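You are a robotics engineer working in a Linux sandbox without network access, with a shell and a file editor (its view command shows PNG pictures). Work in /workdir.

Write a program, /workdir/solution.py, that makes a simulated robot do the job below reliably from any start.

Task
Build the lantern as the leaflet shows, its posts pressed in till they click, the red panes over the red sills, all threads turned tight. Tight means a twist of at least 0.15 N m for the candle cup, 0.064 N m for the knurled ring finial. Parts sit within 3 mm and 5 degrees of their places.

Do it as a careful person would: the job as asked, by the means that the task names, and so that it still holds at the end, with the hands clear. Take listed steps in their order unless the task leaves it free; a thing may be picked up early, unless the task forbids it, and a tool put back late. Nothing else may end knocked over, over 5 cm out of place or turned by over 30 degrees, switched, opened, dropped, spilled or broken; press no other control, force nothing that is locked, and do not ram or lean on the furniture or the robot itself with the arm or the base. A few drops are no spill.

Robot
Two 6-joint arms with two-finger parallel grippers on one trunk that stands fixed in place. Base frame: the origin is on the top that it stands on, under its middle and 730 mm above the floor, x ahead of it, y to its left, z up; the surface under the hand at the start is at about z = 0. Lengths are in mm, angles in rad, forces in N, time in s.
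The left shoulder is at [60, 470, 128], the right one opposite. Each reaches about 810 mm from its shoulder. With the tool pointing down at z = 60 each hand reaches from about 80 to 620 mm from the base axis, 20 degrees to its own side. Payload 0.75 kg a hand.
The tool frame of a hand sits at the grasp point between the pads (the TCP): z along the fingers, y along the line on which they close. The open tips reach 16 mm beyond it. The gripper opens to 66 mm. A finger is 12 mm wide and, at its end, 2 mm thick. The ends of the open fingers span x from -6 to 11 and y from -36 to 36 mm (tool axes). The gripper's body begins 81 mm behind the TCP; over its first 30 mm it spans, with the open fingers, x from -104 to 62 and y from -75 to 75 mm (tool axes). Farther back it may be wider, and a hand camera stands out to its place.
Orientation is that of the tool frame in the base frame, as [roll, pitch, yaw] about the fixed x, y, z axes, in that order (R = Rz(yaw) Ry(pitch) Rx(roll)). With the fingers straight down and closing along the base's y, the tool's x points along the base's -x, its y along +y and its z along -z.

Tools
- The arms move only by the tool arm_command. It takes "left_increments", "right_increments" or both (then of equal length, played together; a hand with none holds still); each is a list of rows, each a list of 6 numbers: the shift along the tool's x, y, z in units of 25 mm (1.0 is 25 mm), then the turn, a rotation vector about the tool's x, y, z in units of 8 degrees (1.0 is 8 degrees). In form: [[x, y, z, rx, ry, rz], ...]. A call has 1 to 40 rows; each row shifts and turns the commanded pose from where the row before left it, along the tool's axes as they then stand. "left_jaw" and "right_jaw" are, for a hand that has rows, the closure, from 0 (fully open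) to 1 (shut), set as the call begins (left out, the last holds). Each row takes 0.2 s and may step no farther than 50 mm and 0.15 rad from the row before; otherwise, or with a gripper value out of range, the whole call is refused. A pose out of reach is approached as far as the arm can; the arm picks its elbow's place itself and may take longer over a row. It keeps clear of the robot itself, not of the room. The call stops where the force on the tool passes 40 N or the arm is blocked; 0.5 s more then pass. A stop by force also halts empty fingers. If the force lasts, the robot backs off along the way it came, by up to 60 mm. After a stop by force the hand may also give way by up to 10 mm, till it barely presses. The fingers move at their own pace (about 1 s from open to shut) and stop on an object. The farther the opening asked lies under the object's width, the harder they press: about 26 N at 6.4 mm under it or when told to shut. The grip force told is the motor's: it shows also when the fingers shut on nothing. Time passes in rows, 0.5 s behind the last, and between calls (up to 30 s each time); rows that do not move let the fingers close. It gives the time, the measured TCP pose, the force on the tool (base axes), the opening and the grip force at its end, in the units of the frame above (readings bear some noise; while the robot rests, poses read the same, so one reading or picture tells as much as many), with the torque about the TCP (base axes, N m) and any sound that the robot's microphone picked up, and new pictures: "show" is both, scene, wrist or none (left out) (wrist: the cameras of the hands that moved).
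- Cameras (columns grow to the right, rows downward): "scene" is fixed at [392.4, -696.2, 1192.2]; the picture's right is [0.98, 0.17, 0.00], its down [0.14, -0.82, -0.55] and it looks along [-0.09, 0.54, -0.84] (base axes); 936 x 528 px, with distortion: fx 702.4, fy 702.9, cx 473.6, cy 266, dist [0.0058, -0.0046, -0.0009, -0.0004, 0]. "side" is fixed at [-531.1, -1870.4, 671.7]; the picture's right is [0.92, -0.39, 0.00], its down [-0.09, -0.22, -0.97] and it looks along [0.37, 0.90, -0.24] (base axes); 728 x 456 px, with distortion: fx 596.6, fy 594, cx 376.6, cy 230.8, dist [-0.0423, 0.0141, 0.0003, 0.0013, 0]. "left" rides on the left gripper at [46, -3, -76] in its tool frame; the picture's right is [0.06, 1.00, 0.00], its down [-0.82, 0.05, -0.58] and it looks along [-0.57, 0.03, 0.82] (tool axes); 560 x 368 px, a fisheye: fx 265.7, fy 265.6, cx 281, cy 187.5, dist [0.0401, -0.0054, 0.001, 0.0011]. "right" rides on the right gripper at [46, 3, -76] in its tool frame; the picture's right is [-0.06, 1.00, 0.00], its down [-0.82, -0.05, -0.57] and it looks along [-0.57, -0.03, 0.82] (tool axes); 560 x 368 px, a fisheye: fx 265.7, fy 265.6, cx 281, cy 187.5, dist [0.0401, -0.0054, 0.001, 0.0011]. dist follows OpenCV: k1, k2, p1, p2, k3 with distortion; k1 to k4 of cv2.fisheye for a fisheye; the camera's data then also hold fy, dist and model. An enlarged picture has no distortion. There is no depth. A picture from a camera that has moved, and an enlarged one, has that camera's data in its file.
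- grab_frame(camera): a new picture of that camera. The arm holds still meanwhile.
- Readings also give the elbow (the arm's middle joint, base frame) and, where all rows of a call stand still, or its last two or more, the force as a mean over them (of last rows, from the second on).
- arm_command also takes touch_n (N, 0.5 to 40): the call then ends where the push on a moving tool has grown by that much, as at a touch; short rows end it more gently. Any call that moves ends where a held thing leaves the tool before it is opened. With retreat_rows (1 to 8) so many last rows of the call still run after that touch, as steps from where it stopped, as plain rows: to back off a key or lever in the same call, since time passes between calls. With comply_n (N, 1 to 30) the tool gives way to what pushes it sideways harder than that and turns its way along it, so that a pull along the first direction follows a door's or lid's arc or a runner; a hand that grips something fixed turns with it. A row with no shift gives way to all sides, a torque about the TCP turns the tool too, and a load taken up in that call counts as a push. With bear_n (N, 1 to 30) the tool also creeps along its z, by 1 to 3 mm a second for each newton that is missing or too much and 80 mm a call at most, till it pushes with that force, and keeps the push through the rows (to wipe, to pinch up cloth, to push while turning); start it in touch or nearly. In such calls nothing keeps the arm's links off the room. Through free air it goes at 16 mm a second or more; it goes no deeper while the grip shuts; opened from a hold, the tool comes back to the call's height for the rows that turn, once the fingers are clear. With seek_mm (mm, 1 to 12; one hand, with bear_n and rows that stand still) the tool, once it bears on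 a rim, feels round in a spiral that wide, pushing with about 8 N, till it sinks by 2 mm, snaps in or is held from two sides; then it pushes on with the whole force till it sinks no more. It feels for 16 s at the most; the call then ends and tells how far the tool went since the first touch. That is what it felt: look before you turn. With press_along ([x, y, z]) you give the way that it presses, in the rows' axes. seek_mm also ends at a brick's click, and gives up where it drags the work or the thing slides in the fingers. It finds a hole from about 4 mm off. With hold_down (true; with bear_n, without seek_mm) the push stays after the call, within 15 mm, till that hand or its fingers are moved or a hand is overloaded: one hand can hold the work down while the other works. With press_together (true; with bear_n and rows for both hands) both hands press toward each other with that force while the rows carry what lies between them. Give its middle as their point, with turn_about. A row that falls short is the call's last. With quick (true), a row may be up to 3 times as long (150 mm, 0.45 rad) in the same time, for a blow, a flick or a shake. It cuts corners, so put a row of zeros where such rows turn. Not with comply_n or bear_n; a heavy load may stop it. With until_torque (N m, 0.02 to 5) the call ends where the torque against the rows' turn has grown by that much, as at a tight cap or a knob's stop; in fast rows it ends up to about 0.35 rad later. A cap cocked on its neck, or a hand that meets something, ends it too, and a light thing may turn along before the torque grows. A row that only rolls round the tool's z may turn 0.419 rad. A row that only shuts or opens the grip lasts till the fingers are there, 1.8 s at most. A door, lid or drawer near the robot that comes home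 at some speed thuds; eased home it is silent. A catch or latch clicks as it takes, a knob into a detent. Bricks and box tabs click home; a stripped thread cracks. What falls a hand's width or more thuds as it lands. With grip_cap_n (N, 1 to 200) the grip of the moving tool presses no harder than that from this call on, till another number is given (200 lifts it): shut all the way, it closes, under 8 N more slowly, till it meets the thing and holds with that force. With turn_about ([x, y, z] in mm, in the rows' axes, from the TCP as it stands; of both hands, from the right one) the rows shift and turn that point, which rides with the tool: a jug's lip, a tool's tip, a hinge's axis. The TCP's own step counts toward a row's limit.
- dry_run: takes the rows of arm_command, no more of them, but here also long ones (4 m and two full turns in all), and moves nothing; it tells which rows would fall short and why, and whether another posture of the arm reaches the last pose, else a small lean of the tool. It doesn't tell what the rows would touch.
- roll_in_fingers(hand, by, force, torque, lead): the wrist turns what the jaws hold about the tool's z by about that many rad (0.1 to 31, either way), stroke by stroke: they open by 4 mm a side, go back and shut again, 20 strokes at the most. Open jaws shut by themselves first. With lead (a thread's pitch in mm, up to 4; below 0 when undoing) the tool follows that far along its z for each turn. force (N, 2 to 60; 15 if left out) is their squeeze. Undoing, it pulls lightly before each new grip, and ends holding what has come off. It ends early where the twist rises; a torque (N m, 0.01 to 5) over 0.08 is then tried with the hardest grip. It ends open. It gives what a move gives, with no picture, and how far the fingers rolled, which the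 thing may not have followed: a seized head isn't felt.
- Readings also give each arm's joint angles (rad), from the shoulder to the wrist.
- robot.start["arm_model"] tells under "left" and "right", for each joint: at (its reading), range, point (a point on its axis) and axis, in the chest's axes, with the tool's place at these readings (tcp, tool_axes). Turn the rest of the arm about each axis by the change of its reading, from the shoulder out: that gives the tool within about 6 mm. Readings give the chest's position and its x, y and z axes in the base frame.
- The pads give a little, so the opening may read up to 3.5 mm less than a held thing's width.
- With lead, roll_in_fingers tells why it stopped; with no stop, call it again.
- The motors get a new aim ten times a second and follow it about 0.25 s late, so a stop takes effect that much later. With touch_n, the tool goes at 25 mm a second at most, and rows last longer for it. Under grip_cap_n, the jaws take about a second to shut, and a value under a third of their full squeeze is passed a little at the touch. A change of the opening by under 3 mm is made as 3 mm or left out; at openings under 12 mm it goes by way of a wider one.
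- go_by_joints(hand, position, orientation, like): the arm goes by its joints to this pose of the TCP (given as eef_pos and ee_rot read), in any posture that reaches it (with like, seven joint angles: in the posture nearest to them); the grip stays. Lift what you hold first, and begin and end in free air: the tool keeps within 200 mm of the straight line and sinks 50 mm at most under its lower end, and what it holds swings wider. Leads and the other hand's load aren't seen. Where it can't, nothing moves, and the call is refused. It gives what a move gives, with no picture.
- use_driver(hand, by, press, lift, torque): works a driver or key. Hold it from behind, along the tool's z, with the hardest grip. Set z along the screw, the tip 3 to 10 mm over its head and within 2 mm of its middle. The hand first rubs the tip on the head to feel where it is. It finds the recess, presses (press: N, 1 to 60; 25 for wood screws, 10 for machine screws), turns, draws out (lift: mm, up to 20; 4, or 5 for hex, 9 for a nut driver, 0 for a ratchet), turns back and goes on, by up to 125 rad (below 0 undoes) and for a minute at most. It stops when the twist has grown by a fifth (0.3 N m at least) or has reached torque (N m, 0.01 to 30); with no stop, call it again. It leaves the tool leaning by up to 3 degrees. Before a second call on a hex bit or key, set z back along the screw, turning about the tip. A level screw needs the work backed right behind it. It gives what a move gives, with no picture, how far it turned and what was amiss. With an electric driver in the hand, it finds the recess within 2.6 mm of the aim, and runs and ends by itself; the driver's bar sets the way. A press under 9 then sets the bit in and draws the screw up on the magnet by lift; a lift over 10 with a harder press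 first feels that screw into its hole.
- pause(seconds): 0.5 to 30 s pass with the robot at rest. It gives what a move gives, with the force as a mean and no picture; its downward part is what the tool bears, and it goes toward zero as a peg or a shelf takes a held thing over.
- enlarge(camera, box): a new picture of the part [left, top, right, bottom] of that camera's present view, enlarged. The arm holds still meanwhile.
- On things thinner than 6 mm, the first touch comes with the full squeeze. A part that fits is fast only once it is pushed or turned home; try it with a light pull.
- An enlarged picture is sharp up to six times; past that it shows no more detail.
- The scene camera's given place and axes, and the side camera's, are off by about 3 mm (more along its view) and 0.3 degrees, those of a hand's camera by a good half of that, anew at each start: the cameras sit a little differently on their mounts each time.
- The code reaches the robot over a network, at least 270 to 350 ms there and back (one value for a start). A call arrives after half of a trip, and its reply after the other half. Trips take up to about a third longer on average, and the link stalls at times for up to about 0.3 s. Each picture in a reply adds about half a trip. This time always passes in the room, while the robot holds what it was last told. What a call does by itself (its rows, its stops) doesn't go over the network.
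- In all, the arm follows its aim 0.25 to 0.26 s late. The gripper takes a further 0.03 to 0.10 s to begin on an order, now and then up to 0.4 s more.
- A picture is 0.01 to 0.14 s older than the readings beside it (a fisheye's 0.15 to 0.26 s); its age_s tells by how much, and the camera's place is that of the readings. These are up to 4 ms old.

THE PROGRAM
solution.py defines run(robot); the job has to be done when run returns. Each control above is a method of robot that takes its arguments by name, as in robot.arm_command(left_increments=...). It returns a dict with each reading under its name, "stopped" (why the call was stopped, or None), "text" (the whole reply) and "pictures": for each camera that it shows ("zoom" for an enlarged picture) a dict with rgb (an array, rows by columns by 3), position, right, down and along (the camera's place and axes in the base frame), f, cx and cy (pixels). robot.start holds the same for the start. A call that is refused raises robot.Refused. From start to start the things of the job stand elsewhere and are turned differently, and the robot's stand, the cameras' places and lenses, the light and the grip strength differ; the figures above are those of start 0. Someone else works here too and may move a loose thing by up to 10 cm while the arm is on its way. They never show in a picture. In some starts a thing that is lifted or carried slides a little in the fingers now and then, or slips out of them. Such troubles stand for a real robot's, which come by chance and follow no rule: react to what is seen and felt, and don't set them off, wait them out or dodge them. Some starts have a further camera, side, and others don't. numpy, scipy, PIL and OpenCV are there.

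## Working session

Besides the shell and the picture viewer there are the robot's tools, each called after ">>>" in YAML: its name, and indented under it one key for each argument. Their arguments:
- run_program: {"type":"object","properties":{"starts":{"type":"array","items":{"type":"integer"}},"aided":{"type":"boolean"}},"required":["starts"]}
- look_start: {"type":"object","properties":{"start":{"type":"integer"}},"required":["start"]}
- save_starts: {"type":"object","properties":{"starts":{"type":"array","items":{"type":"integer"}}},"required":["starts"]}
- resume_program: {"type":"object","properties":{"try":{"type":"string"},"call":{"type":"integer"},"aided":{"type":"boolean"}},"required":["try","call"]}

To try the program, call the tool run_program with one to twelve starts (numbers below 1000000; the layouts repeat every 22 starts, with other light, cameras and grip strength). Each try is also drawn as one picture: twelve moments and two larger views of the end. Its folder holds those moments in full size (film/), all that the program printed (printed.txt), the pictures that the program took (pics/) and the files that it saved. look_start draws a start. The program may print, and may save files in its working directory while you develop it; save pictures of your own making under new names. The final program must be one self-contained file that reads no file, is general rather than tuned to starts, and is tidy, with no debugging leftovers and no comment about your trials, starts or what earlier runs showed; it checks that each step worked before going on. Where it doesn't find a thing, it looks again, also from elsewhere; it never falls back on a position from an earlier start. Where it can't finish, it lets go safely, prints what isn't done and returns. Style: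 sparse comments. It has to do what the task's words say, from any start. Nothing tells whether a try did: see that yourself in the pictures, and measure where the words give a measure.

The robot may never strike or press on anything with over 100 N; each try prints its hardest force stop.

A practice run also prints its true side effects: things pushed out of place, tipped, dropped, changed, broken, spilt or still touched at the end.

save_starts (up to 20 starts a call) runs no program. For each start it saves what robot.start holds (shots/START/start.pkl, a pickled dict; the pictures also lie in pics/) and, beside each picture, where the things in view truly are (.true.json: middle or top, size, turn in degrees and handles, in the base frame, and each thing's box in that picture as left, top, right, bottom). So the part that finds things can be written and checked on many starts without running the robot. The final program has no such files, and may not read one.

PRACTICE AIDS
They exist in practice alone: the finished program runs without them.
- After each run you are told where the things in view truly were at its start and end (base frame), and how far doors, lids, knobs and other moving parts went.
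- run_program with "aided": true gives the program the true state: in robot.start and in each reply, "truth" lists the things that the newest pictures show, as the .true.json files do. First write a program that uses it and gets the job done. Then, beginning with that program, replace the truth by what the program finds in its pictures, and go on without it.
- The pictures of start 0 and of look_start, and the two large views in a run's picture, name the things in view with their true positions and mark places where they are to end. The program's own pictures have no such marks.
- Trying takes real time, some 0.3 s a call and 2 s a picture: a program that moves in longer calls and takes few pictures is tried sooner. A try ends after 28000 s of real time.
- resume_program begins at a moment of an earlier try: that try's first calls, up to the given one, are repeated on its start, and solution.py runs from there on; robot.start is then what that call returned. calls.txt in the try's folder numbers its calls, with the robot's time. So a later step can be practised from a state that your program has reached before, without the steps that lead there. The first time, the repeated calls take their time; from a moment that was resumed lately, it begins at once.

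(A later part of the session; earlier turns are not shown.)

```bash
cd /workdir && cat src/f_kinds.py src/g_bench.py src/h_find.py
```

```text
# ---------------------------------------------------------------- how each kind of part is gripped

UNFIT = 100.0


class Kind:
    """A kind of part: the tilts at which it may be laid down, and others at which it may be found.

    grips: (width, yaws, contacts, cost), where cost(lean, contact) rates a grip for placing."""

    def __init__(self, shape, turns, safe, likely, *grips, axis=EX):
        def ways(tilts, step):
            return [rz(yaw * DEG) @ rot(axis * tilt * DEG) for tilt in tilts
                    for yaw in range(0, 360 if tilt % 180 else 360 // turns, step)]

        self.shape, self.turns, self.grips = shape, pose(rz(around(turns))), []
        self.lies, self.rests = ways(safe, 45), ways(safe + likely, 15)
        for width, yaws, contacts, cost in grips:
            for yaw, lean in grid(yaws, range(-170, 181, 10)):
                for contact in contacts:
                    G = pose(down(yaw * DEG, lean * DEG), contact) @ shift(-PAD)
                    P, half = apply(inv(G), shape.points), EY * (width / 2 + 1)
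                    if PALM.distance(P, 9).min() > 6 and min(FINGERS[0].distance(P - half, 9).min(),
                                                             FINGERS[1].distance(P + half, 9).min()) > 0:
                        self.grips.append((G, width, cost(lean, contact)))


def prefer(value, best, low, high, rate):
    return rate * abs(value - best) if low <= value <= high else UNFIT


def on_axis(*heights):
    return [(0, 0, z) for z in heights]


POSTS = Kind(POST, 6, [90], [0, 75, 105], (18.4, [30], on_axis(102, 80, 56, 32),
             lambda lean, at: prefer(lean, 20, 0, 60, 0.1) + prefer(at[2], 102, 50, 110, 0.05)))
PANES = Kind(PANE, 2, [90], [0, 75], (2, [90], [(0, y, z) for y in (-12, 0, 12) for z in (91, 50, 15)],
                             lambda lean, at: prefer(lean, 10, -60, 60, 0.03) + prefer(at[2], 91, 80, 100, 0) + abs(at[1]) / 12),
             (58, [0], on_axis(90, 50, 15), lambda lean, at: 4 + prefer(lean, 20, -60, 70, 0.03) + prefer(at[2], 90, 80, 100, 0)), axis=EY)
CUPS = Kind(CUP, 24, [0], [46, 180], (44.4, [0], on_axis(22), lambda lean, at: prefer(lean, 10, -40, 50, 0.05)))
CANDLES = Kind(CANDLE, 24, [0, 90], [180], (36, [0], on_axis(32, 12),
                                          lambda lean, at: prefer(lean, 20, -60, 70, 0.04) + prefer(at[2], 32, 30, 40, 0)))
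RINGS = Kind(RING, 6, [0], [], (11.35, [0], [(0, SILL_CIRCLE, 6.5)], lambda lean, at: prefer(lean, 10, -40, 50, 0.05)),
             (11.35, [0], [(0, -SILL_CIRCLE, 6.5)], lambda lean, at: prefer(lean, 10, -40, 50, 0.05)))
DOMES = Kind(DOME, 6, [0], [8], (23.8, [0, 20, 40], on_axis(77), lambda lean, at: prefer(lean, 25, -30, 80, 0.04)))
FINIALS = Kind(FINIAL, 2, [0, 104], [], (24.2, range(0, 180, 30), on_axis(8), lambda lean, at: prefer(lean, 45, -30, 95, 0.03)),
               (28.4, [90], [(0, y, 28) for y in (-2, 2)], lambda lean, at: UNFIT))


# ---------------------------------------------------------------- the bench: what stands where, and ways round it

FAR, UNSEEN_HEIGHT = 45.0, 135.0
ROOM = blocks_shape(500, ((-900, 900), (-900, 900), (-80, -BOARD_TOP)), ((400, 500), (-900, 900), (-20, 1000)),
                    ((315, 400), (-900, 310), (290, 400)), ((-900, 900), (580, 680), (-20, 1000)),
                    ((-900, -192), (536, 600), (332, 384)),
                    [(x, y, z) for x, z in ((176, -10), (325, 262), (380, 262), (380, -10)) for y in (-235, 235)])
MAST = blocks_shape(500, np.vstack([polygon(58, 8), polygon(58, 8, 110), polygon(40, 8, 700, at=(-60, 0, 0))]))
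PEDESTAL = blocks_shape(500, np.vstack([polygon(108, 8, z) for z in (0, 20)]), ((-205, -70), (-50, 50), (0, 70)),
                        np.vstack([polygon(66, 8, z) for z in (0, 165)]))
SIGHT = polar(1, -17 * DEG)[[1, 2, 0]]


class Thing:
    """firm: it may serve as a landmark; sunk: how deep it stands in a rack; last: where it was lost; home: where it was taken."""

    def __init__(self, name, shape, T=None, kind=None, firm=False, sunk=0.0):
        self.name, self.shape, self.T, self.kind, self.firm, self.sunk = name, shape, T, kind, firm, sunk
        self.placed, self.last, self.home = False, None, None

    def lose(self):
        self.T, self.last, self.firm = None, self.centre, False

    @property
    def figure(self):
        """Its shape without what depends on how far it has been screwed."""
        return KNURL if self.shape is FINIAL else self.shape

    @property
    def centre(self):
        return apply(self.T, self.shape.middle)

    @property
    def corners(self):
        return apply(self.T, self.shape.corners)


def kit_at(T):
    """The board with the things that have set places on it."""
    things = [Thing('board', BOARD, T, firm=True), Thing('base', BASE, T @ pose(rz(30 * DEG)), firm=True)]
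    things += [Thing('post', POST, T @ pose(rz(30 * DEG), (x, y, 0)), POSTS, True, POST_RACK[4]) for x, y in POST_HOLES]
    return things + [Thing('pane', PANE, T @ pose(ry(-1.5 * DEG), (x, y, 0)), PANES, False, PANE_RACK[4]) for x, y in PANE_SLOTS]


def models(things):
    return [(t.shape, t.T) for t in things]


def find_kit(view):
    """Where the board lies."""
    starts = shift(grid((300, 400), (-70, 40, 150), [BOARD_TOP]))
    fits = [Fit(view, models(kit_at(T)), T, (40, 40, 3, 0.004, 0.004, 0.12), effort=0) for T in starts]
    T = max(fits, key=lambda fit: fit.score).T
    return Fit(view, models(kit_at(T)), T, (6, 6, 5, 0.005, 0.005, 0.015)).T


def fit_widely(view, things, frame, sigma, wider, others, enough):
    """A fit within sigma or, if that is poor and this clearly better, one within a wider spread."""
    fit = Fit(view, things, frame, sigma, others)
    if fit.count > 15 and fit.score < enough:
        wide = Fit(view, things, frame, wider, others)
        return wide if wide.score + wide.proof > fit.score + fit.proof + 0.12 else fit
    return fit


def strain(Q):
    """How awkward each posture is; endless beyond the joints' limits."""
    room = np.minimum(Q - JOINT_LOW, JOINT_HIGH - Q)
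    cost = 30 * (np.maximum(0.3 - room, 0) ** 2).sum(-1) + 0.6 * Q[..., 3] ** 2 + 0.3 * Q[..., 5] ** 2
    return np.where(room.min(-1) > 0, cost, np.inf)


def cheapest(bounds, price, most=np.inf):
    """The lowest price and its index; prices are dear to work out, and none lies under its bound."""
    best = most, None
    for i in np.argsort(bounds):
        if bounds[i] >= best[0]:
            break
        cost = price(i)
        best = (cost, i) if cost < best[0] else best
    return best


def arc(a, b):
    return norm((b - a) * [400, 500, 350, 120, 200, 80])


class Bench:
    def __init__(self, robot):
        self.robot, self.things, self.heard = robot, [], set()
        self.arms = [Arm(robot, name, self.heard) for name in ('left', 'right')]
        self.random = np.random.default_rng(0)

    def other(self, arm):
        return self.arms[arm is self.arms[0]]

    def free_arm(self, at):
        """The arm to look at a place with."""
        arm = self.arms[int(at[1] < 0)]
        return self.other(arm) if arm.held else arm

    def standing(self, but=()):
        """All things whose place is known; those in a hand go with it."""
        for arm in self.arms:
            if arm.held:
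                arm.held.T = arm.tool() @ arm.hold
        return [t for t in self.things if t.T is not None and t not in but]

    # ------------------------------------------------------------ looking

    def picture(self, arm, points=None):
        """A picture from a hand, enlarged round some points if they are given."""
        arm.lens.T = arm.tool() @ arm.camera_on_tool()
        if points is None:
            view = View(self.robot.grab_frame(camera=arm.name)['pictures'][arm.name])
        else:
            view = View(self.robot.enlarge(camera=arm.name, box=arm.lens.box(points))['pictures']['zoom'])
        view.T, view.arm = arm.lens.T, arm
        view.blockers = [(s, inv(view.T) @ T, 1.5) for s, T in arm.parts()[3:] + self.other(arm).parts()]
        return view

    def look(self, arm, points=None, marks=None):
        """A picture whose camera has been placed by the things that stand firm in it."""
        view = self.picture(arm, points)
        marks = marks or [t for t in self.standing() if t.firm]
        frame, spread, others = shift(arm.tool()[:3, 3]), 1.5 * arm.spread(), models(self.standing(marks))
        fit = fit_widely(view, models(marks), frame, spread, 2 * spread, others, 0.6 if points is None else 0.75)
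        view.placed = fit.sound and fit.count > 40
        view.cov = carry(fit.cov if view.placed else spread, frame, np.eye(4))
        if view.placed:
            view.T = inv(fit.M) @ view.T
            arm.learn(view.T, fit.info)
        return view

    def vantage(self, arm, points, distance=220, rise=60 * DEG, company=None, shun=(), doubt=np.eye(3)):
        """Takes a hand's camera to where it sees these points well, if it is not at such a place already.

        It avoids looking from the side of the places in shun, or along a direction in which doubt passes 1."""
        centre = points.mean(0)
        yaw, lean, far = grid(np.arange(-90, 91, 15) * DEG, np.arange(-60, 91, 15) * DEG, (0.85, 1, 1.25, 1.6)).T
        T = pose(down(yaw + heading(centre - arm.chain.shoulder), lean), centre)
        Q = np.vstack([arm.q, arm.solve(T @ shift(-arm.mount[:3, 3] - distance * far[:, None] * SIGHT))])
        eyes = apply(arm.tool(Q), arm.mount[:3, 3])
        sight = unit(centre - eyes)
        bounds = strain(Q) + 3 * np.abs(np.log(norm(centre - eyes) / distance)) + arc(arm.q, Q) / 400
        bounds += 10 * (np.arcsin(-sight[:, 2]) - rise) ** 2
        bounds += sum(8 * np.maximum(np.abs(sight @ unit(centre - eye)) - 0.6, 0) for eye in shun)
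        bounds -= 3 * np.log(np.minimum((sight @ np.linalg.inv(doubt) * sight).sum(1), 1))
        if any(t.T is None for t in self.things):
            bounds[arm.tool(Q)[:, 2, 3] < UNSEEN_HEIGHT] = np.inf
        bounds[0] += -1 if sight[0] @ arm.tool()[:3, :3] @ SIGHT > np.cos(13 * DEG) else np.inf
        screens = self.other(arm).parts() + models(t for t in self.standing() if norm(t.centre - centre) > 1)

        def price(i):
            if self.clearance(arm, Q[i], company=company).min() < (16 if i == 0 else 22):
                return np.inf
            hidden = [s.hides(apply(inv(U), eyes[i]), apply(inv(U), points), -1) for s, U in screens]
            return bounds[i] + 6 * np.any(hidden, 0).mean()

        best = cheapest(bounds, price)[1]
        if best is None:
            raise Trouble('no place to look from')
        if best:
            self.travel(arm, Q[best], jaw=None if arm.held else JAW)

    # ------------------------------------------------------------ keeping clear

    def clearance(self, arm, Q, opening=None, but=(), company=None, laden=True):
        """The room round the arm at each set of joint angles; company stands in for the other arm."""
        Q, other = np.reshape(Q, (-1, 6)), self.other(arm)
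        parts = arm.parts(Q, opening) + ([(arm.held.shape, arm.tool(Q) @ arm.hold)] if arm.held and laden else [])
        P = np.concatenate([apply(T, shape.points) for shape, T in parts], 1)
        berth = np.repeat([12, 10, 5, 0, 0, 0][:len(parts)], [len(shape.points) for shape, T in parts])
        hand = berth < 10
        least = UPPER_ARM.distance(apply(inv(parts[0][1]), P[:, hand]).reshape(-1, 3), FAR).reshape(len(Q), -1).min(1)
        obstacles = models(self.standing([*but, arm.held, other.held])) + [(ROOM, self.things[0].T), (MAST, np.eye(4))]
        obstacles += [(PEDESTAL, a.foot) for a in self.arms]
        for shape, T in obstacles + (other.bulk() if company is None else company):
            near = norm(P - apply(T, shape.middle)) < norm(shape.high - shape.middle) + FAR
            near &= hand | (shape is not PEDESTAL)
            if near.any():
                d = np.full(near.shape, 2 * FAR)
                d[near] = shape.distance(apply(inv(T), P[near]), FAR + 12)
                least = np.minimum(least, (d - berth * (1 + 6 * hand * (shape is PEDESTAL))).min(1))
        return np.minimum(least, FAR)

    def route(self, arm, goal, opening=None, margin=20):
        """A path of joint angles from here to the goal that keeps clear of everything, or None."""
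        ends = np.array([arm.q, goal])
        openings = {arm.opening, arm.opening if opening is None else opening}

        def room(Q):
            return np.min([self.clearance(arm, Q, o) for o in openings], 0)

        tips, tight = arm.tool(ends)[:, :3, 3], room(ends)

        def free(a, b):
            Q = np.linspace(a, b, int(arc(a, b) / 16) + 2)
            for part in (Q[2::5], Q):
                needed = (tight - 1.5 + 0.15 * norm(arm.tool(part)[:, None, :3, 3] - tips)).min(1)
                if len(part) and (room(part) < np.minimum(margin, needed)).any():
                    return False
            return True

        if free(*ends):
            return [goal]
        trees = [[[ends[0]]], [[ends[1]]]]
        for attempt in range(160):
            tree, rest = trees[attempt % 2], trees[1 - attempt % 2]
            branch = tree[self.random.integers(len(tree))] if attempt > 20 else tree[0]
            wide = min(1.0, attempt // 2 / 20)
            rise = shift(EZ * self.random.uniform(40, 110)) @ arm.tool(branch[-1])
            via = arm.solve(rise) + wide * self.random.normal(size=6) * [0.25, 0.15, 0.25, 0.2, 0.3, 0.4]
            via = np.clip(via, JOINT_LOW, JOINT_HIGH)
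            if free(branch[-1], via):
                tree.append(branch + [via])
                for other in sorted(rest, key=lambda b: arc(b[-1], via))[:3]:
                    if free(via, other[-1]):
                        path = tree[-1] + other[::-1]
                        return (path[::-1] if attempt % 2 else path)[1:]

    def travel(self, arm, goal, jaw=None, insist=True):
        """Takes an arm through free air to these joint angles; the other one makes way if it has to."""
        other = self.other(arm)
        arm.bias = np.eye(4)
        path = self.route(arm, goal, jaw)
        if path is None and insist:
            self.park(other)
            path = self.route(arm, goal, jaw) or self.route(arm, goal, jaw, 8)
        if path is None:
            raise Trouble('no clear way for the %s arm' % arm.name)
        arm.follow(path, jaw=jaw)

    def park(self, arm):
        at = np.array([350, np.sign(arm.chain.shoulder[1]) * 340, 270])
        goal = arm.solve(pose(down(heading(at - arm.chain.shoulder), 15 * DEG), at))
        if arc(arm.q, goal) > 40:
            self.travel(arm, goal, insist=False)

    def make_way(self, arm, Q):
        """Parks the other arm if it is where this one is going to be."""
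        other = self.other(arm)
        if self.clearance(other, other.q, company=[p for q in Q for p in arm.bulk(q)]).min() < 16:
            self.park(other)


# ---------------------------------------------------------------- finding loose parts

CELL = 90.0
CELLS = grid(np.arange(30, 650, CELL), np.arange(-585, 650, CELL), [18])
LOOKOUTS = np.array([(440, 420, 0), (250, 440, 0), (170, 290, 0), (200, 70, 0), (170, -120, 0), (190, -350, 0),
                     (420, -330, 0), (400, -60, 0), (400, 140, 0), (420, 560, 0), (300, -520, 0), (60, 100, 0)], float)


def slide_scores(view, shape, T, slides, spread):
    """How well a shape's outline fits, in its poorer directions above all, at each of many shifts."""
    size = norm(shape.high - shape.low) * view.scale(T[:3, 3])
    P, D, weight = outline(view, shape, T, (), max(3, size / 16), bare=True)
    uv, _, normal = normals(view, P, D)
    slant = heading(normal)
    slopes = np.array([view.project(P + e) - view.project(P - e) for e in (EX, EY)], np.float32) / 2
    u, v = np.moveaxis((uv + 0.5).astype(np.float32) + np.tensordot(slides[:, :2].astype(np.float32), slopes, 1), -1, 0)
    u, v = np.clip(u, 0, view.size[0] - 1).astype(int), np.clip(v, 0, view.size[1] - 1).astype(int)
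    met = edge_maps(view, spread)[np.round(slant * 8 / np.pi).astype(int) % 8, v, u] / 100
    sectors = weight[:, None] * np.cos(slant[:, None] - around(4) / 2) ** 8
    return np.sqrt(np.maximum(met @ (sectors / (sectors.sum(0) + 1)), 0)).mean(1) ** 2


class Finder(Bench):
    def ground(self, p):
        """The height of what a thing at p would lie on."""
        return BOARD_TOP * (np.abs(apply(inv(self.things[0].T), p)[..., :2]) < BOARD.high[:2]).all(-1)

    def screens(self, but=()):
        """All known solids that may stand between a camera and the table."""
        fixed = [(ROOM, self.things[0].T), (MAST, np.eye(4))] + [(PEDESTAL, a.foot) for a in self.arms]
        return models(self.standing(but)) + fixed

    def in_sight(self, view, P, but=()):
        eye = view.T[:3, 3]
        seen = view.inside(view.project(P), 6) & (unit(P - eye) @ view.T[:3, 2] > 0.4) & (norm(P - eye) < 560)
        for shape, T in self.screens(but) + [(s, view.T @ U) for s, U, _ in view.blockers]:
            if seen.any():
                seen[seen] = ~shape.hides(apply(inv(T), eye), apply(inv(T), P[seen]), 0)
        return seen

    def lying_way(self, thing, R, at, ground):
        """The pose in which a thing rests, turned by R, with its middle over a point."""
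        return pose(R, np.r_[(at - R @ thing.shape.middle)[:2], ground - (thing.shape.corners @ R[2]).min()])

    def guesses(self, view, thing, places=CELLS, width=CELL):
        """Fits of a thing in a picture, within squares round some places; the best first."""
        shape, found = thing.shape, []
        size = norm(shape.high - shape.low)
        for at in places:
            step = max(size / 40, 2.2 / view.scale(at))
            slides = grid(*[np.arange(-width / 2, width / 2, step)] * 2, [0])
            slides = slides[self.in_sight(view, at + slides, [thing])]
            spread = next((s for s in (2.5, 4, 6) if step * view.scale(at) < s), 10)
            for ground in np.unique(self.ground(at + slides)):
                some = slides[self.ground(at + slides) == ground]
                for R in thing.kind.rests:
                    T = self.lying_way(thing, R, at, ground)
                    scores = slide_scores(view, shape, T, some, spread)
                    found.append((scores.max(), shift(some[scores.argmax()]) @ T))
        fits, others = [], self.screens([thing])
        for _, T in sorted(found, key=lambda f: -f[0])[:60]:
            frame = shift(apply(T, shape.middle))
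            if len(fits) < 12 and sum(norm(f.frame[:3, 3] - frame[:3, 3]) < size / 2 for f in fits) < 4:
                fits.append(Fit(view, [(shape, T)], frame, (3, 3, 3, 0.1, 0.1, 0.12), others, effort=0))
        return sorted((f for f in fits if f.count > 15), key=lambda f: -f.proof)

    def closer(self, arm, thing, T):
        """The best fit of a thing near pose T in an enlarged picture."""
        at = apply(T, thing.shape.middle)
        view = self.picture(arm, at + 1.3 * (apply(T, thing.shape.corners) - at))
        return next(iter(self.guesses(view, thing, [at], 30)), None)

    def hunches(self, arm, view, thing):
        """Likely finds of a thing in a hand's picture that also stand up in enlarged ones."""
        tried, found = [], []
        for guess in self.guesses(view, thing):
            at = apply(guess.T, thing.shape.middle)
            if guess.proof > 0.33 and len(tried) < 2 and all(norm(at - p) > 20 for p in tried):
                tried.append(at)
                fit = self.closer(arm, thing, guess.T)
                if fit and fit.proof > 0.42:
                    found.append((thing, fit))
        return found

    def confirm(self, arm, thing, hunch):
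        """Accepts a find if it is borne out from another side."""
        corners = apply(hunch.T, thing.shape.corners)
        if any(t.kind and norm(t.centre - corners.mean(0)) < 25 for t in self.standing()):
            return
        self.vantage(arm, corners, 240, 55 * DEG, shun=[hunch.view.T[:3, 3]])
        self.look(arm)
        fit = self.closer(arm, thing, hunch.T)
        if fit and fit.proof > max(0.42, 1.02 - hunch.proof):
            thing.T, thing.sunk = fit.T, 0.0

    def search(self, things, near=None):
        """Looks over the table from one place after another till these things are found."""
        lookouts = LOOKOUTS if near is None else np.vstack([near * [1, 1, 0], LOOKOUTS[np.argsort(norm(LOOKOUTS - near))]])
        for rise in (75 * DEG, 50 * DEG):
            for at in lookouts:
                missing = [thing for thing in things if thing.T is None]
                if not missing:
                    return
                arm = self.free_arm(at)
                with suppress(Trouble):
                    self.vantage(arm, polygon(60, 8, 20, at=at), 290, rise)
                    view = self.look(arm)
                    hunches = [hunch for thing in missing for hunch in self.hunches(arm, view, thing)]
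                    for thing, hunch in sorted(hunches, key=lambda h: -h[1].proof):
                        if thing.T is None:
                            self.confirm(arm, thing, hunch)
```

```bash
cd /workdir && cat src/i_hands.py
```

```text
# ---------------------------------------------------------------- taking and placing

STANDOFF, LIFT, HOVER, THIN = 45.0, 24.0, 14.0, 5.0
SLIP = np.array([2.5, 1, 2.5, 0.015, 0.045, 0.015])


def spare(width):
    return min(width + 18, JAW)


class Seat:
    """Where a part belongs on its carrier, in any of some poses.

    Coming down, the part meets it at height depth, is caught below height entry, and is let go at height drop or lower."""

    def __init__(self, carrier, local, depth=0.0, entry=0.0, width=20.0, within=1.0, drop=0.0):
        self.carrier, self.local, self.width, self.within = carrier, local, width, within
        self.depth, self.entry, self.drop, self.rise = depth, entry, drop, depth + HOVER - drop
        self.final, self.part = carrier.placed, None

    @property
    def poses(self):
        return self.carrier.T @ self.local

    def mouth(self, more=0.0):
        """Points round the place where the part goes in."""
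        r = self.width + more
        return self.poses[0][:3, 3] + np.vstack([polygon(r, 6, self.depth + z) for z in (1 - 0.4 * more, 0.5 * r + 10)])

    def error(self, T):
        """How far pose T is from the nearest of the seat's; a round part may be turned any way."""
        errors = gap(self.poses, T)
        return errors[norm(errors[:, 3:]).argmin()] * [1, 1, 1, 1, 1, len(self.local) <= 6]

    def nearest(self, T):
        return moved(T, -self.error(T))

    def has_caught(self, T):
        error = self.error(T)
        return error[2] < self.entry and norm(error[:2]) < 4 and norm(error[3:]) < 8 * DEG


class Hands(Finder):
    def lantern(self):
        return [t for t in self.things if t.placed]

    def stations(self, arm, tools, rise):
        """Joint angles for coming in along the fingers, gripping and lifting, and how awkward they are."""
        Q = arm.solve(np.stack([tools @ shift(-EZ * d) for d in (STANDOFF, STANDOFF / 2, 0)]
                               + [shift(EZ * h) @ tools for h in (rise / 2, rise)], -3))
        smooth = np.abs(np.diff(Q, axis=-2)).max((-1, -2)) < 0.7
        return Q, np.where(smooth, strain(Q).max(-1), np.inf)

    def best_turn(self, arm, thing, tools, width, rise, least=0.5):
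        Q, bounds = self.stations(arm, tools, rise)

        def price(i):
            room = self.clearance(arm, Q[i, 2], spare(width), [thing], [], False)[0]
            if room > least:
                room = min(room, self.clearance(arm, Q[i], spare(width), [thing], [], False).min())
            return bounds[i] + 12 / (room - least + 1.5) if room > least else np.inf
        return cheapest(bounds, price)

    def plan(self, thing, seat, most=UNFIT):
        """The cost of the arm and grip that best serve a thing both where it lies and at a seat, and that choice."""
        kind, choices = thing.kind, []
        lowered = shift(EZ * seat.drop) @ seat.poses
        for arm in self.arms:
            for G, width, cost in kind.grips:
                cost = cost if seat.final else min(0.3 * cost, 2)
                if cost < UNFIT:
                    ends = (thing.T @ kind.turns @ G, width, thing.sunk + LIFT), (lowered @ G, width, seat.rise)
                    bound = cost + sum(self.stations(arm, e[0], e[2])[1].min() for e in ends)
                    choices.append([bound, cost, arm, G, width, ends])

        def price(i):
            _, cost, arm, G, width, ends = choices[i]
            there, turn = self.best_turn(arm, thing, *ends[0])
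            choices[i][3] = None if turn is None else kind.turns[turn] @ G
            return np.inf if turn is None else cost + there + self.best_turn(arm, thing, *ends[1])[0]

        cost, best = cheapest([c[0] for c in choices], price, most)
        return cost, best is not None and choices[best][2:5]

    def refit(self, thing, view, sigma, shape=None):
        return Fit(view, [(shape or thing.shape, thing.T)], shift(thing.centre), sigma, models(self.standing([thing])))

    def approach(self, thing, arm, G, width):
        """Brings the open fingers close before a thing, measuring it on the way."""
        Q = self.stations(arm, thing.T @ G, thing.sunk + LIFT)[0]
        self.make_way(arm, Q)
        self.travel(arm, Q[0], jaw=spare(width))
        thing.firm = False
        for back, sigma in ((STANDOFF, 4), (18, 1.5)):
            if back < STANDOFF:
                arm.slide(thing.T @ G @ shift(-EZ * back))
            fit = self.refit(thing, self.look(arm), sigma * np.array([1, 1, 0.7, 0.01, 0.01, 0.02]))
            if not fit.sound and (width > THIN or fit.score < 0.5):
                thing.lose()
                raise Trouble('the %s is not where it was' % thing.name)
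            thing.T = fit.T
            if norm(gap(arm.tool(), thing.T @ G @ shift(-EZ * back))[:3]) > 4:
                arm.slide(thing.T @ G @ shift(-EZ * back))

    def take(self, thing, arm, G, width):
        self.approach(thing, arm, G, width)
        arm.slide(thing.T @ G, pace=6)
        arm.settle(thing.T @ G, within=(1.5, 1.5, 1.5 * DEG), tries=3)
        arm.grip(0)
        if abs(arm.opening - width + 1.5) > 4 or arm.opening < 0.3:
            thing.lose()
            raise Trouble('the fingers missed the %s' % thing.name)
        board = self.things[0]
        thing.home = Seat(board, inv(board.T) @ thing.T @ thing.kind.turns, thing.sunk, thing.sunk - 3, 30)
        miss = gap(np.eye(4), inv(thing.T @ G @ shift(PAD)) @ arm.tool() @ shift(PAD)) * [1, 0, 1, 0, 1, 0]
        arm.held, arm.hold, arm.least_opening = thing, inv(G @ motion(shift(PAD), miss)), max(arm.opening - 5, 0.3)
        arm.slide(shift(EZ * (thing.sunk + LIFT)) @ arm.tool(), pace=8)
        self.inspect(arm)

    def slip(self, arm, share=1.0):
        """The covariance of a slip in the fingers, along the held thing's axes."""
        return carry(share * SLIP, shift(PAD), arm.hold)

    def gauge(self, arm, view, noise):
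        """Corrects the held thing's pose by a picture that may be off by noise; tells whether it was seen."""
        others, T, doubt = models(self.standing([arm.held])), arm.held.T, arm.hold_doubt + noise
        fit = fit_widely(view, [(arm.held.shape, T)], T, doubt, doubt + self.slip(arm, 3), others, 0.75)
        if fit.sound:
            gain = np.eye(6) - noise @ fit.prior
            arm.hold = arm.hold @ motion(np.eye(4), gain @ fit.x)
            arm.hold_doubt = gain @ noise + gain @ fit.cov @ gain.T
        return fit.sound

    def inspect(self, arm, marks=None):
        """Measures the held thing afresh in the hand's own picture, unless that shows only its edge."""
        view, arm.hold_doubt = self.look(arm, marks=marks), self.slip(arm)
        if arm.opening > THIN:
            self.gauge(arm, view, covariance(np.repeat([0.3, 0.003], 3)))
        arm.hold_doubt += carry(2 * view.cov, np.eye(4), arm.tool() @ arm.hold) + covariance(np.repeat([1, 0.005], 3))

    def watch(self, arm, seat):
        """Measures the held thing from the other hand, which goes round to a side that settles what is in doubt."""
        other, T, shun = self.other(arm), arm.tool() @ arm.hold, []
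        arm.hold_doubt += covariance(np.repeat([0.25, 0.002], 3))
        doubt = T[:3, :3] @ arm.hold_doubt[:3, :3] @ T[:3, :3].T / (0.7 * seat.within) ** 2
        Q = self.stations(arm, shift(EZ * seat.drop) @ seat.nearest(T) @ inv(arm.hold), seat.rise)[0]
        company = [part for q in (arm.q, *Q[::2]) for part in arm.bulk(q)]
        for attempt in range(3):
            self.vantage(other, seat.mouth(), 190 + seat.width, 30 * DEG, company, shun, doubt)
            view = self.look(other, seat.mouth(35), seat.final and self.lantern())
            shun.append(view.T[:3, 3])
            sight, skew = pose(pointing(T[:3, 3] - shun[-1]), T[:3, 3]), 0.8 / seat.width
            if view.placed and self.gauge(arm, view, carry([0.25, 0.25, 4, skew, skew, 0.002], sight, T)):
                return arm.tool() @ arm.hold
        raise Trouble('the %s cannot be seen at its place' % arm.held.name)

    def bring(self, arm, seat):
        """Takes the held thing over its seat; gives the pose chosen for it."""
        tools = shift(EZ * seat.drop) @ seat.poses @ inv(arm.hold)
        turn = self.best_turn(arm, arm.held, tools, arm.opening, seat.rise, -2)[1]
        if turn is None:
            raise Trouble('the %s cannot be put in as it is held' % arm.held.name)
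        Q = self.stations(arm, tools[turn], seat.rise)[0]
        self.make_way(arm, Q)
        self.travel(arm, Q[-1])
        return seat.poses[turn]

    def line_up(self, arm, seat, point):
        """Steers the held thing, by eye, to just over a point that is given from its seat."""
        self.inspect(arm, seat.final and self.lantern())
        for attempt in range(9):
            T, before, lax = self.watch(arm, seat), arm.q, max(attempt / 3, 1)
            error, fall = seat.error(T) - np.r_[point, 0, 0, 0], arm.jacobian(arm.hold[:3, 3])[:, 1]
            aside = norm(error[:2] - fall[:2] / fall[2] * error[2])
            if aside > lax * seat.within or not 1 < error[2] < 8 or norm(error[3:]) > lax * 1.2 * DEG:
                if error[2] < 0.5:
                    arm.slide(shift(EZ * (5 - error[2])) @ arm.tool(), pace=6)
                goal = shift(point) @ seat.nearest(T) @ inv(arm.hold)
                if error[2] > 10 or aside > 8:
                    arm.slide(shift(EZ * 6) @ goal, pace=6)
                arm.settle(goal, arm.hold[:3, 3], above=4, within=(0.6 * seat.within, 1.8, 0.7 * DEG))
            if arm.q is before and np.linalg.eigvalsh(arm.hold_doubt[:3, :3])[-1] < (lax * seat.within) ** 2:
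                return
        raise Trouble('the %s cannot be lined up' % arm.held.name)

    def enters(self, arm, seat):
        """Dips the thing that has been lined up, and tells whether its seat has taken it."""
        for excess, tolerance in ((3, np.inf), (1.5, seat.within)):
            error = seat.error(arm.tool() @ arm.hold)
            if error[2] > seat.entry - 0.3 and norm(error[:2]) < tolerance:
                arm.dip(error[2] - seat.entry + excess)
        arm.hold_doubt += self.slip(arm, 0.3)
        T = self.watch(arm, seat)
        if seat.has_caught(T) and seat.entry > 40:
            arm.slide(shift(EZ * (seat.entry - 22)) @ seat.nearest(T) @ inv(arm.hold), pace=5, free=False)
            arm.hold_doubt += self.slip(arm, 0.3)
            T = shift(EZ * 12) @ self.watch(arm, seat)
        return seat.has_caught(T)

    def insert(self, arm, seat):
        """Starts the held thing into its seat; where it sticks, it is raised and tried a little to one side."""
        self.bring(arm, seat)
        for attempt in range(6):
            self.line_up(arm, seat, polar(min(0.4 * attempt, 1.2), 2.4 * attempt, seat.depth))
            hovering = arm.tool()
            with suppress(Trouble):
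                if self.enters(arm, seat):
                    return
            arm.slide(hovering, pace=6, free=False)
        raise Trouble('the %s does not go in' % arm.held.name)

    def lower(self, arm, seat):
        """Guides a thing that has entered its seat down, as far as the fingers have room."""
        T = arm.tool() @ arm.hold
        heights = np.linspace(seat.error(T)[2], 0.5, 30)
        tools = shift(EZ * heights[:, None]) @ seat.nearest(T) @ inv(arm.hold)
        room = self.clearance(arm, arm.solve(tools), spare(arm.opening), laden=False)
        last = np.cumprod((room > 2.5) | (heights >= min(seat.drop, heights[0])) | (not seat.drop)).sum() - 1
        if heights[0] - heights[last] > 1.5:
            arm.slide(tools[last], pace=5, free=False)

    def release(self, arm):
        thing = arm.held
        thing.T, thing.sunk, arm.held = arm.tool() @ arm.hold, 0.0, None
        return thing

    def let_go(self, arm, seat):
        seat.part = self.release(arm)
        seat.part.sunk = seat.depth
        arm.grip(spare(arm.opening))

    def withdraw(self, arm):
        ends = arm.tool() @ shift(np.outer(np.arange(5, STANDOFF + 1, 5), -EZ))
        arm.slide(ends[max(np.cumprod(within_limits(arm.solve(ends), 0.08)).sum() - 1, 0)])

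    def set_down(self, arm, seat):
        if seat.depth:
            self.insert(arm, seat)
            self.lower(arm, seat)
        else:
            goal = self.bring(arm, seat)
            for height, pace in ((6, 6), (0, 3)):
                self.inspect(arm)
                arm.slide(shift(EZ * height) @ goal @ inv(arm.hold), pace)
            arm.settle(goal @ inv(arm.hold), within=(2, 1, 2 * DEG), tries=2)
        self.let_go(arm, seat)
        self.withdraw(arm)

    def plan_past(self, coming, *job):
        """The plan for a time when some more things will be standing."""
        present = self.things
        self.things = [*present, *coming]
        result = self.plan(*job)
        self.things = present
        return result

    def roomy_spots(self, thing, coming=()):
        spots = grid(np.arange(120, 500, 30), np.arange(-420, 450, 30), [30])
        solids = [(shape, T) for shape, T in self.screens([thing]) + models(coming) if shape not in (ROOM, BOARD)]
        room = np.min([shape.distance(apply(inv(T), spots), 200) for shape, T in solids], 0)
        rim = polygon(norm(thing.shape.high - thing.shape.middle) + 10, 8)
        level = np.ptp([self.ground(spots + step) for step in rim], axis=0) == 0
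        return spots[np.argsort(norm(spots - [200, 0, 0]) / 8 - np.minimum(room, 110) * level)[:4]]

    def stop_at(self, thing, at, ways):
        board = self.things[0]
        return Seat(board, inv(board.T) @ np.array([self.lying_way(thing, R, at, self.ground(at)) for R in ways]))

    def lay_out(self, thing, seat, coming=()):
        """Lays a thing down in a roomy place, so that it can be taken in a grip that serves its seat."""
        T, best = thing.T, (UNFIT, None, None)
        for at in self.roomy_spots(thing, coming):
            for R in thing.kind.lies:
                stop = self.stop_at(thing, at, [R])
                thing.T = stop.poses[0]
                later, choice = self.plan_past(coming, thing, seat, best[0])
                thing.T = T
                if choice:
                    first, choice = self.plan(thing, stop, best[0] - later)
                    best = (first + later, choice, stop) if choice else best
            if best[1]:
                self.take(thing, *best[1])
                return self.set_down(best[1][0], best[2])
        raise Trouble('no way to grip the %s' % thing.name)

    def put_aside(self, arm):
        """Puts the held thing back where it came from, or else on any free spot."""
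        thing = arm.held
        for stop in [thing.home] + [self.stop_at(thing, at, thing.kind.lies) for at in self.roomy_spots(thing)]:
            with suppress(Trouble):
                return self.set_down(arm, stop)
            self.free(arm)
            if not arm.held:
                return

    def free(self, arm):
        """After a mishap: finds out whether the hand still holds its part, and backs an empty one away."""
        if arm.held:
            with suppress(Trouble):
                arm.grip(0)
            arm.least_opening = max(arm.opening - 5, 0.3)
            if arm.opening < 0.3:
                self.release(arm).lose()
        if not arm.held and (arm.opening < JAW - 1 or self.clearance(arm, arm.q)[0] < 12):
            with suppress(Trouble):
                arm.grip(spare(arm.opening))
                self.withdraw(arm)
```

```bash
cd /workdir && cat src/j_job.py
```

```text
# ---------------------------------------------------------------- threads

SQUEEZE, STEP = 20, 0.28


class Spanner:
    """Screws a round part down with the fingers, stroke by stroke."""

    def __init__(self, job, seat, height, width):
        self.job, self.seat, self.thing, self.height, self.width = job, seat, seat.part, height, width
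        options = []
        for arm in job.arms:
            yaws = heading(self.thing.centre - arm.chain.shoulder) + np.linspace(2.4, -2.4, 49)
            for lean in np.arange(0, 61, 10) * DEG:
                Q, before = (arm.solve(self.tools(yaws, lean) @ shift(-EZ * back)) for back in (0, 25))
                fine = (strain(Q) < 5) & within_limits(before)
                fine &= job.clearance(arm, Q, spare(width), [self.thing], []) > 1.5
                runs = np.split(np.arange(len(yaws)), np.flatnonzero(np.diff(fine)) + 1)
                options += [(np.ptp(yaws[r]) - 1.5 * lean, arm, lean, yaws[r]) for r in runs if fine[r[0]] and len(r) > 6]
        if not options:
            raise Trouble('no room to turn the %s' % self.thing.name)
        self.arm, self.lean, yaws = max(options, key=lambda o: o[0])[1:]
        self.yaws, self.yaw = np.linspace(yaws[0], yaws[-1], round(np.ptp(yaws) / STEP) + 1), yaws[0]
        job.make_way(self.arm, self.arm.solve(self.tools(self.yaws, self.lean)))
        job.travel(self.arm, self.arm.solve(self.tools(self.yaw, self.lean) @ shift(-EZ * 25)), jaw=spare(width))
        self.measure(2)
        self.arm.slide(self.tools(self.yaw, self.lean), pace=8)

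    def tools(self, yaws, lean):
        return pose(down(yaws, lean), apply(self.thing.T, EZ * self.height)) @ shift(-PAD * [0.6, 1, 1])

    def measure(self, sigma=1.0):
        """How high the part stands over its seat."""
        job = self.job
        view = job.look(self.arm, marks=job.lantern())
        fit = job.refit(self.thing, view, [0.7 * sigma, 0.7 * sigma, sigma, 0.01, 0.01, 0.01], self.thing.figure)
        if not (view.placed and fit.sound):
            raise Trouble('the %s is not where it was' % self.thing.name)
        self.thing.T = fit.T
        return self.seat.error(fit.T)[2]

    def twist(self, reply):
        """The twist that the arm feels about the part's axis."""
        lever = (self.arm.tool()[:3, 3] - self.thing.centre) / 1000
        return (reply[self.arm.name + '_torque'] + np.cross(lever, reply[self.arm.name + '_contact_force']))[2]

    def feel(self):
        return np.mean([self.twist(self.job.robot.pause(seconds=0.5)) for _ in range(3)])

    def swing(self, yaw, sink=0.0):
        yaws = np.linspace(self.yaw, yaw, int(abs(yaw - self.yaw) / 0.08) + 2)[1:]
        path, self.yaw = self.arm.solve(shift(-EZ * sink) @ self.tools(yaws, self.lean)), yaw
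        self.arm.follow(path, 38 - 10 * self.lean * bool(sink), free=not sink)
        return self.twist(self.arm.reply)

    def stroke(self, limits):
        """Turns the part step by step, till the twist passes its limit or the fingers slide off; gives the steps made."""
        self.arm.settle(self.tools(self.yaw, self.lean), within=(1, 1.5, 1.5 * DEG), tries=3)
        self.arm.grip(0, SQUEEZE)
        if self.arm.opening < self.width - 4:
            raise Trouble('the fingers missed the %s' % self.thing.name)
        for step in range(1, len(self.yaws)):
            if self.swing(self.yaws[step], 2.5) > limits[step] and self.feel() > limits[step]:
                return step
            if self.arm.opening < self.width - 4:
                return step
        return len(self.yaws)

    def tighten(self, twist):
        """Turns till the part, down on its seat, twice meets the hand with this twist, or the fingers only slip."""
        yaws = np.linspace(self.yaws[1], self.yaws[-1], 6)
        idle = np.polyval(np.polyfit(yaws, [self.swing(yaw) for yaw in yaws], 2 * bool(self.lean)), self.yaws)
        lowest, in_vain, stops = np.inf, 0.0, 0
        while in_vain < 9:
            self.swing(self.yaws[0])
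            height = self.measure()
            if height < lowest - 0.4:
                lowest, in_vain = height, 0.0
            steps = self.stroke(idle + twist)
            self.arm.grip(spare(self.width))
            in_vain, stops = in_vain + max(STEP * (steps - 1), 1.5), (stops + 1) * (steps < len(self.yaws))
            if stops > 1 and steps < 4 and height < 1.5:
                break
        self.job.withdraw(self.arm)
        return height < 1.5


# ---------------------------------------------------------------- the job

LANTERN = blocks_shape(500, np.vstack([polygon(r, 6, z) for r, z in ((89, 0), (80, 140), (50, 165), (15, 195))]))


def upright(turns, at, yaw=0.0):
    return pose(rz(yaw + around(turns)), at)


class Job(Hands):
    def __init__(self, robot):
        super().__init__(robot)
        self.loose = [Thing(name, kind.shape, None, kind) for name, kind in (
            ('dome', DOMES), ('crown ring', RINGS), ('candle', CANDLES), ('candle cup', CUPS), ('finial', FINIALS))]
        self.finial, self.base, self.first_red = self.loose[-1], None, None

    def survey(self):
        """Finds the board, in the scene's picture or else in a hand's, and then the loose parts."""
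        scene = View(self.robot.grab_frame(camera='scene')['pictures']['scene'])
        scene.blockers = [(s, inv(scene.T) @ T, 8) for arm in self.arms for s, T in arm.parts()]
        for source in (None, *self.arms):
            for arm in self.arms:
                arm.forget()
            T = find_kit(self.picture(source) if source else scene)
            self.things = kit_at(pose(rz(heading(T[:3, 0])), [T[0, 3], T[1, 3], BOARD_TOP])) + self.loose
            if all([self.look(arm).placed for arm in self.arms]):
                self.base = self.things[1]
                self.base.placed = True
                return self.search(self.loose)
        raise Trouble('the kit is nowhere to be seen')

    def redness(self, patches, normal, rise):
        """How red each patch, (thing, points on it), is; seen from where its face shows."""
        points = [apply(thing.T, P) for thing, P in patches]
        readings, arm, shun = [[] for _ in patches], self.free_arm(np.mean(points, (0, 1))), []
        for attempt in range(4):
            self.vantage(arm, np.vstack(points), 280, rise, shun=shun)
            view = self.look(arm)
            shun.append(view.T[:3, 3])
            for (thing, _), P, found in zip(patches, points, readings):
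                facing = np.abs(unit(P - view.T[:3, 3]) @ thing.T[:3, :3] @ normal) > 0.25
                u, v = np.rint(view.project(P[self.in_sight(view, P, [thing]) & facing])).astype(int).T
                found += list(np.log((view.rgb[v, u, 0] + 10.0) / (view.rgb[v, u, 1] + 10.0)))
            values = np.array([np.median(found) if len(found) > 5 else np.nan for found in readings])
            if np.diff(np.sort(values))[2] > 0.15 and np.isfinite(values).all():
                break
        return np.nan_to_num(values, nan=np.nanmean(values))

    def sort_panes(self):
        panes = [t for t in self.things if t.kind is PANES]
        red = self.redness([(t, grid([-2], range(-20, 21, 8), range(40, 95, 8))) for t in panes], EX, 45 * DEG)
        for pane, rank in zip(panes, np.argsort(np.argsort(red))):
            pane.name = 'red pane' if rank > 2 else 'brass pane'

    def sort_sills(self):
        top = grid(SILL_CIRCLE + np.array([-2, 0, 2]), range(-15, 16, 5), [SILL_TOP])
        red = self.redness([(self.base, top @ rz(a + 30 * DEG).T) for a in around(6)], EZ, 55 * DEG)
        self.first_red = int(red[1::2].sum() > red[::2].sum())

    def track(self, arm):
        """Finds the base anew, since it stands loose on the board; what is built on it goes along."""
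        built, shun = self.lantern(), []
        for spread in (4, 8, 40, 40):
            if shun:
                self.vantage(arm, self.base.corners, 300, 55 * DEG, shun=shun[1:])
            view = self.look(arm, marks=[t for t in self.standing(built) if t.firm])
            shun.append(view.T[:3, 3])
            cov = covariance((spread, spread, 0.5, 0.003, 0.003, spread / 130))
            fit = Fit(view, models(built), self.base.T, cov + carry(2 * view.cov, np.eye(4), self.base.T),
                      models(self.standing(built)))
            if fit.sound and fit.count > 80:
                x = cov @ fit.prior @ fit.x * [1, 1, 0, 0, 0, 1]
                level = motion(self.base.T, x * (norm(x * [1, 1, 1, 1, 1, 100]) > 2.5))
                for thing in built:
                    thing.T = level @ thing.T
                return
        raise Trouble('the base is nowhere to be seen')

    def face_wick(self, candle):
        """Makes sure which end of the candle has the wick."""
        arm = self.free_arm(candle.centre)
        self.vantage(arm, candle.corners, 200, 60 * DEG)
        self.look(arm)
        view, ends = self.picture(arm, candle.centre + 1.5 * (candle.corners - candle.centre)), []
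        for T in (candle.T, candle.T @ pose(rx(np.pi), 2 * CANDLE.middle)):
            T = Fit(view, [(CANDLE, T)], shift(candle.centre), (3, 3, 3, 0.06, 0.06, 0.06)).T
            wick = Fit(view, [(WICK, T)], shift(apply(T, EZ * 48)), np.repeat([0.6, 0.05], 3), search=False, effort=0)
            ends.append((wick.score if wick.count > 2 else 0.45, T))
        candle.T = max(ends, key=lambda end: end[0])[1]

    # ------------------------------------------------------------ one part

    def sight_in(self, thing, seat, arm=None, shun=()):
        """Looks whether a thing stands in or near a seat, and notes its pose if so; an arm that is named stays put."""
        T = seat.poses[0] if thing.T is None else seat.nearest(thing.T)
        corners, middle = apply(T, thing.shape.corners), apply(T, thing.shape.middle)
        if not arm:
            arm = self.free_arm(middle)
            self.vantage(arm, corners, 260, 45 * DEG, shun=shun)
        view = self.look(arm, np.vstack([corners, seat.mouth(30)]), seat.final and self.lantern())
        others = models(self.standing([thing]))
        fit = Fit(view, [(thing.figure, T)], shift(middle), (1.5, 1.5, 5, 0.025, 0.025, 0.03), others)
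        if view.placed and fit.sound:
            sight = unit(middle - view.T[:3, 3])  # a picture tells little about the place along it
            thing.T = shift(-sight * np.clip(sight[:2] @ fit.x[:2] / (sight[:2] @ sight[:2] + 0.1), -4, 4)) @ fit.T
            thing.sunk = max(seat.depth - seat.error(thing.T)[2], 0)
        return view.placed and fit.sound

    def recover_part(self, part, seat):
        """Finds a lost part: it may have fallen into its seat, or back into its rack, or lie on the table."""
        for place in (seat, part.home):
            if part.last is not None and place and norm((place.poses[0][:3, 3] - part.last)[:2]) < 30:
                if self.sight_in(part, place):
                    seat.part = part if seat.has_caught(part.T) else None
                    return
        self.search([part], part.last)

    def fetch(self, parts, seat):
        """Gets the handiest of some like parts into a hand."""
        if parts[0].kind is CANDLES and (parts[0].T[2, 2] < 0.9 or parts[0].last is not None):
            self.face_wick(parts[0])
        for attempt in range(2):
            best = UNFIT, None, None
            for part in parts:
                cost, choice = self.plan(part, seat, best[0])
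                best = (cost, choice, part) if choice else best
            if best[1]:
                return self.take(best[2], *best[1])
            self.lay_out(parts[0], seat)
        raise Trouble('no way to grip the %s' % parts[0].name)

    def verify(self, arm, seat):
        """Checks that the part sits in its seat, first from where this hand's camera is."""
        part, middle, shun = seat.part, shift(seat.part.shape.middle), []
        for watcher in (arm, None, None):
            seen = self.sight_in(part, seat, watcher, shun)
            error = gap(seat.nearest(part.T) @ middle, part.T @ middle)
            if seen and norm(error[:3]) < 2.3 and norm(error[3:]) < 3.5 * DEG:
                part.T, part.placed, part.firm = seat.nearest(part.T), True, True
                return
            shun.append((watcher or self.free_arm(part.centre)).lens.T[:3, 3])
        if part.kind not in (CUPS, FINIALS, POSTS):
            seat.part = None
        raise Trouble('the %s does not sit in its place' % part.name)

    def mount(self, name, seat, finish):
        parts = [t for t in self.things if t.name == name and not t.placed]
        for part in parts:
            if part.T is None and not seat.part:
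                self.recover_part(part, seat)
        arm = None
        if not seat.part:
            parts = [part for part in parts if part.T is not None]
            if not parts:
                raise Trouble('the %s is nowhere to be seen' % name)
            if not self.holder():
                self.fetch(parts, seat)
            arm = self.holder()
            self.heard.clear()
            self.insert(arm, seat)
            if arm.held.kind in (CUPS, FINIALS):
                arm.dip(2)
            else:
                self.lower(arm, seat)
            self.let_go(arm, seat)
        elif not self.sight_in(seat.part, seat) or not seat.has_caught(seat.part.T):
            seat.part.lose()
            seat.part = None
            raise Trouble('the %s has left its place' % name)
        watcher = finish(arm, seat)
        self.verify(watcher, seat)
        with suppress(Trouble):
            self.track(watcher)

    def holder(self):
        return next((arm for arm in self.arms if arm.held), None)

    # Each finish takes the hand that has just let go, if any, and gives the arm best placed to check the result.

    def leave(self, arm, seat):
        if not arm:
            return self.free_arm(seat.part.centre)
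        self.withdraw(arm)
        return self.other(arm)

    def press_home(self, arm, seat):
        """Takes a post by its pin, so that the fingertips bear on its shoulder, and presses till it clicks."""
        post, height = seat.part, POST_SHOULDER + 8.0
        post.T = seat.nearest(post.T)
        if not arm:
            choice = self.plan(post, seat)[1]
            if not choice:
                raise Trouble('no room to press the post')
            arm = choice[0]
            self.approach(post, *choice)
        tool = arm.tool()
        R = down(heading(tool[:3, 1]) - np.pi / 2, min(np.arccos(-tool[2, 2]), 30 * DEG))
        for attempt in range(6):
            if 'snap' in self.heard:
                break
            tool = pose(R, apply(seat.nearest(post.T), EZ * height)) @ shift(-PAD)
            if attempt:
                self.look(arm, marks=self.lantern())
            arm.slide(tool, pace=8)
            arm.settle(tool, within=(1, 1, 1.5 * DEG))
            arm.grip(0)
            if 2.5 < arm.opening < 8:
                self.bear_down(arm)
            else:
                height += 2 if arm.opening > 8 else -2
            arm.grip(32)
        self.withdraw(arm)
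        if 'snap' not in self.heard:
            raise Trouble('the post has not clicked')
        return self.other(arm)

    def bear_down(self, arm):
        start = arm.tool()[:3, 3]
        with suppress(Trouble):
            for force in range(6, 35, 4):
                if 'snap' in self.heard or norm(arm.tool()[:3, 3] - start) > 8 or arm.opening < 2:
                    break
                arm.follow([arm.q], push=-EZ * force)
        arm.follow([arm.q], free=False)

    def screw_down(self, arm, seat):
        self.leave(arm, seat)
        height, width, twist = (22, 44.4, 0.2) if seat.part.kind is CUPS else (9, 24.2, 0.1)
        spanner = Spanner(self, seat, height, width)
        if not spanner.tighten(twist):
            seat.part = None
            raise Trouble('the %s does not screw down' % spanner.thing.name)
        return spanner.arm

    # ------------------------------------------------------------ all parts

    def finial_seat(self):
        return Seat(self.base, upright(24, EZ * (DOME_SEAT + DOME_NECK)), DOME_STUD - DOME_NECK, 6.9, 14, 0.7)

    def ready_finial(self):
        """Moves the finial away while there is room, if the lantern would later be in the way of the hand."""
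        seat, coming = self.finial_seat(), [Thing('lantern', LANTERN, self.base.T)]
        if self.holder():
            self.put_aside(self.holder())
        self.search([self.finial], self.finial.last)
        if self.finial.T is not None and not self.plan_past(coming, self.finial, seat, 14)[1]:
            self.lay_out(self.finial, seat, coming)

    def steps(self):
        """The leaflet's steps: the part, its seat, and what is left to do once it is in."""
        base, left = self.base, self.arms[0].chain.shoulder
        yield 'candle cup', Seat(base, upright(24, EZ * CUP_FOOT), STUD_TOP - CUP_FOOT, 5.8, 24, 0.7), self.screw_down
        yield 'candle', Seat(base, upright(24, EZ * (CUP_FOOT + 14)), 16, 12, 24), self.leave
        for a in sorted(around(6), key=lambda a: -norm(apply(base.T, polar(POST_CIRCLE, a)) - left)):
            yield 'post', Seat(base, upright(6, polar(POST_CIRCLE, a, POST_FOOT)), SOCKET_TOP - POST_FOOT, 8.5, 12, 1.4), self.press_home
        self.persist(self.sort_sills)
        for k in sorted(range(6), key=lambda k: -abs(base.T[:3, :3] @ polar(1, (k * 60 + 30) * DEG) @ [1, 1.7, 0])):
            a = (k * 60 + 30) * DEG
            seat = Seat(base, upright(2, polar(SILL_CIRCLE, a, SILL_TOP), a), POST_FOOT + POST_LENGTH - SILL_TOP, 98, 34, 0.8, 28)
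            yield 'red pane' if k % 2 == self.first_red else 'brass pane', seat, self.leave
        yield 'crown ring', Seat(base, upright(6, EZ * RING_SEAT), 9, 5, 70), self.leave
        yield 'dome', Seat(base, upright(6, EZ * DOME_SEAT), DOME_PLATE, 3.5, 70), self.leave
        yield 'finial', self.finial_seat(), self.screw_down

    def persist(self, task, *details, tries=6):
        """Tries a task again after each mishap; a grip that has failed twice is given up."""
        for attempt in range(tries):
            try:
                if attempt:
                    self.track(self.free_arm(self.base.centre))
                    if attempt % 2 == 0 and self.holder():
                        self.put_aside(self.holder())
                return task(*details)
            except (Trouble, self.robot.Refused) as mishap:
                trouble = Trouble(mishap)
                for arm in self.arms:
                    self.free(arm)
        raise trouble

    def prepare(self):
        self.survey()
        self.persist(self.sort_panes)
        self.persist(self.track, self.arms[1])
        with suppress(Trouble):
            self.persist(self.ready_finial, tries=3)

    def build(self):
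        self.prepare()
        for step in self.steps():
            self.persist(self.mount, *step)

    def stand_back(self):
        for arm in self.arms:
            with suppress(Trouble):
                if arm.held:
                    self.put_aside(arm)
                self.park(arm)


def run(robot):
    job = Job(robot)
    try:
        job.build()
        print('The lantern is built.')
    except Trouble as trouble:
        left = [thing.name for thing in job.things or job.loose if thing.kind and not thing.placed]
        print('Not finished: %s. Not in place: %s.' % (trouble, ', '.join(left)))
    finally:
        job.stand_back()
```

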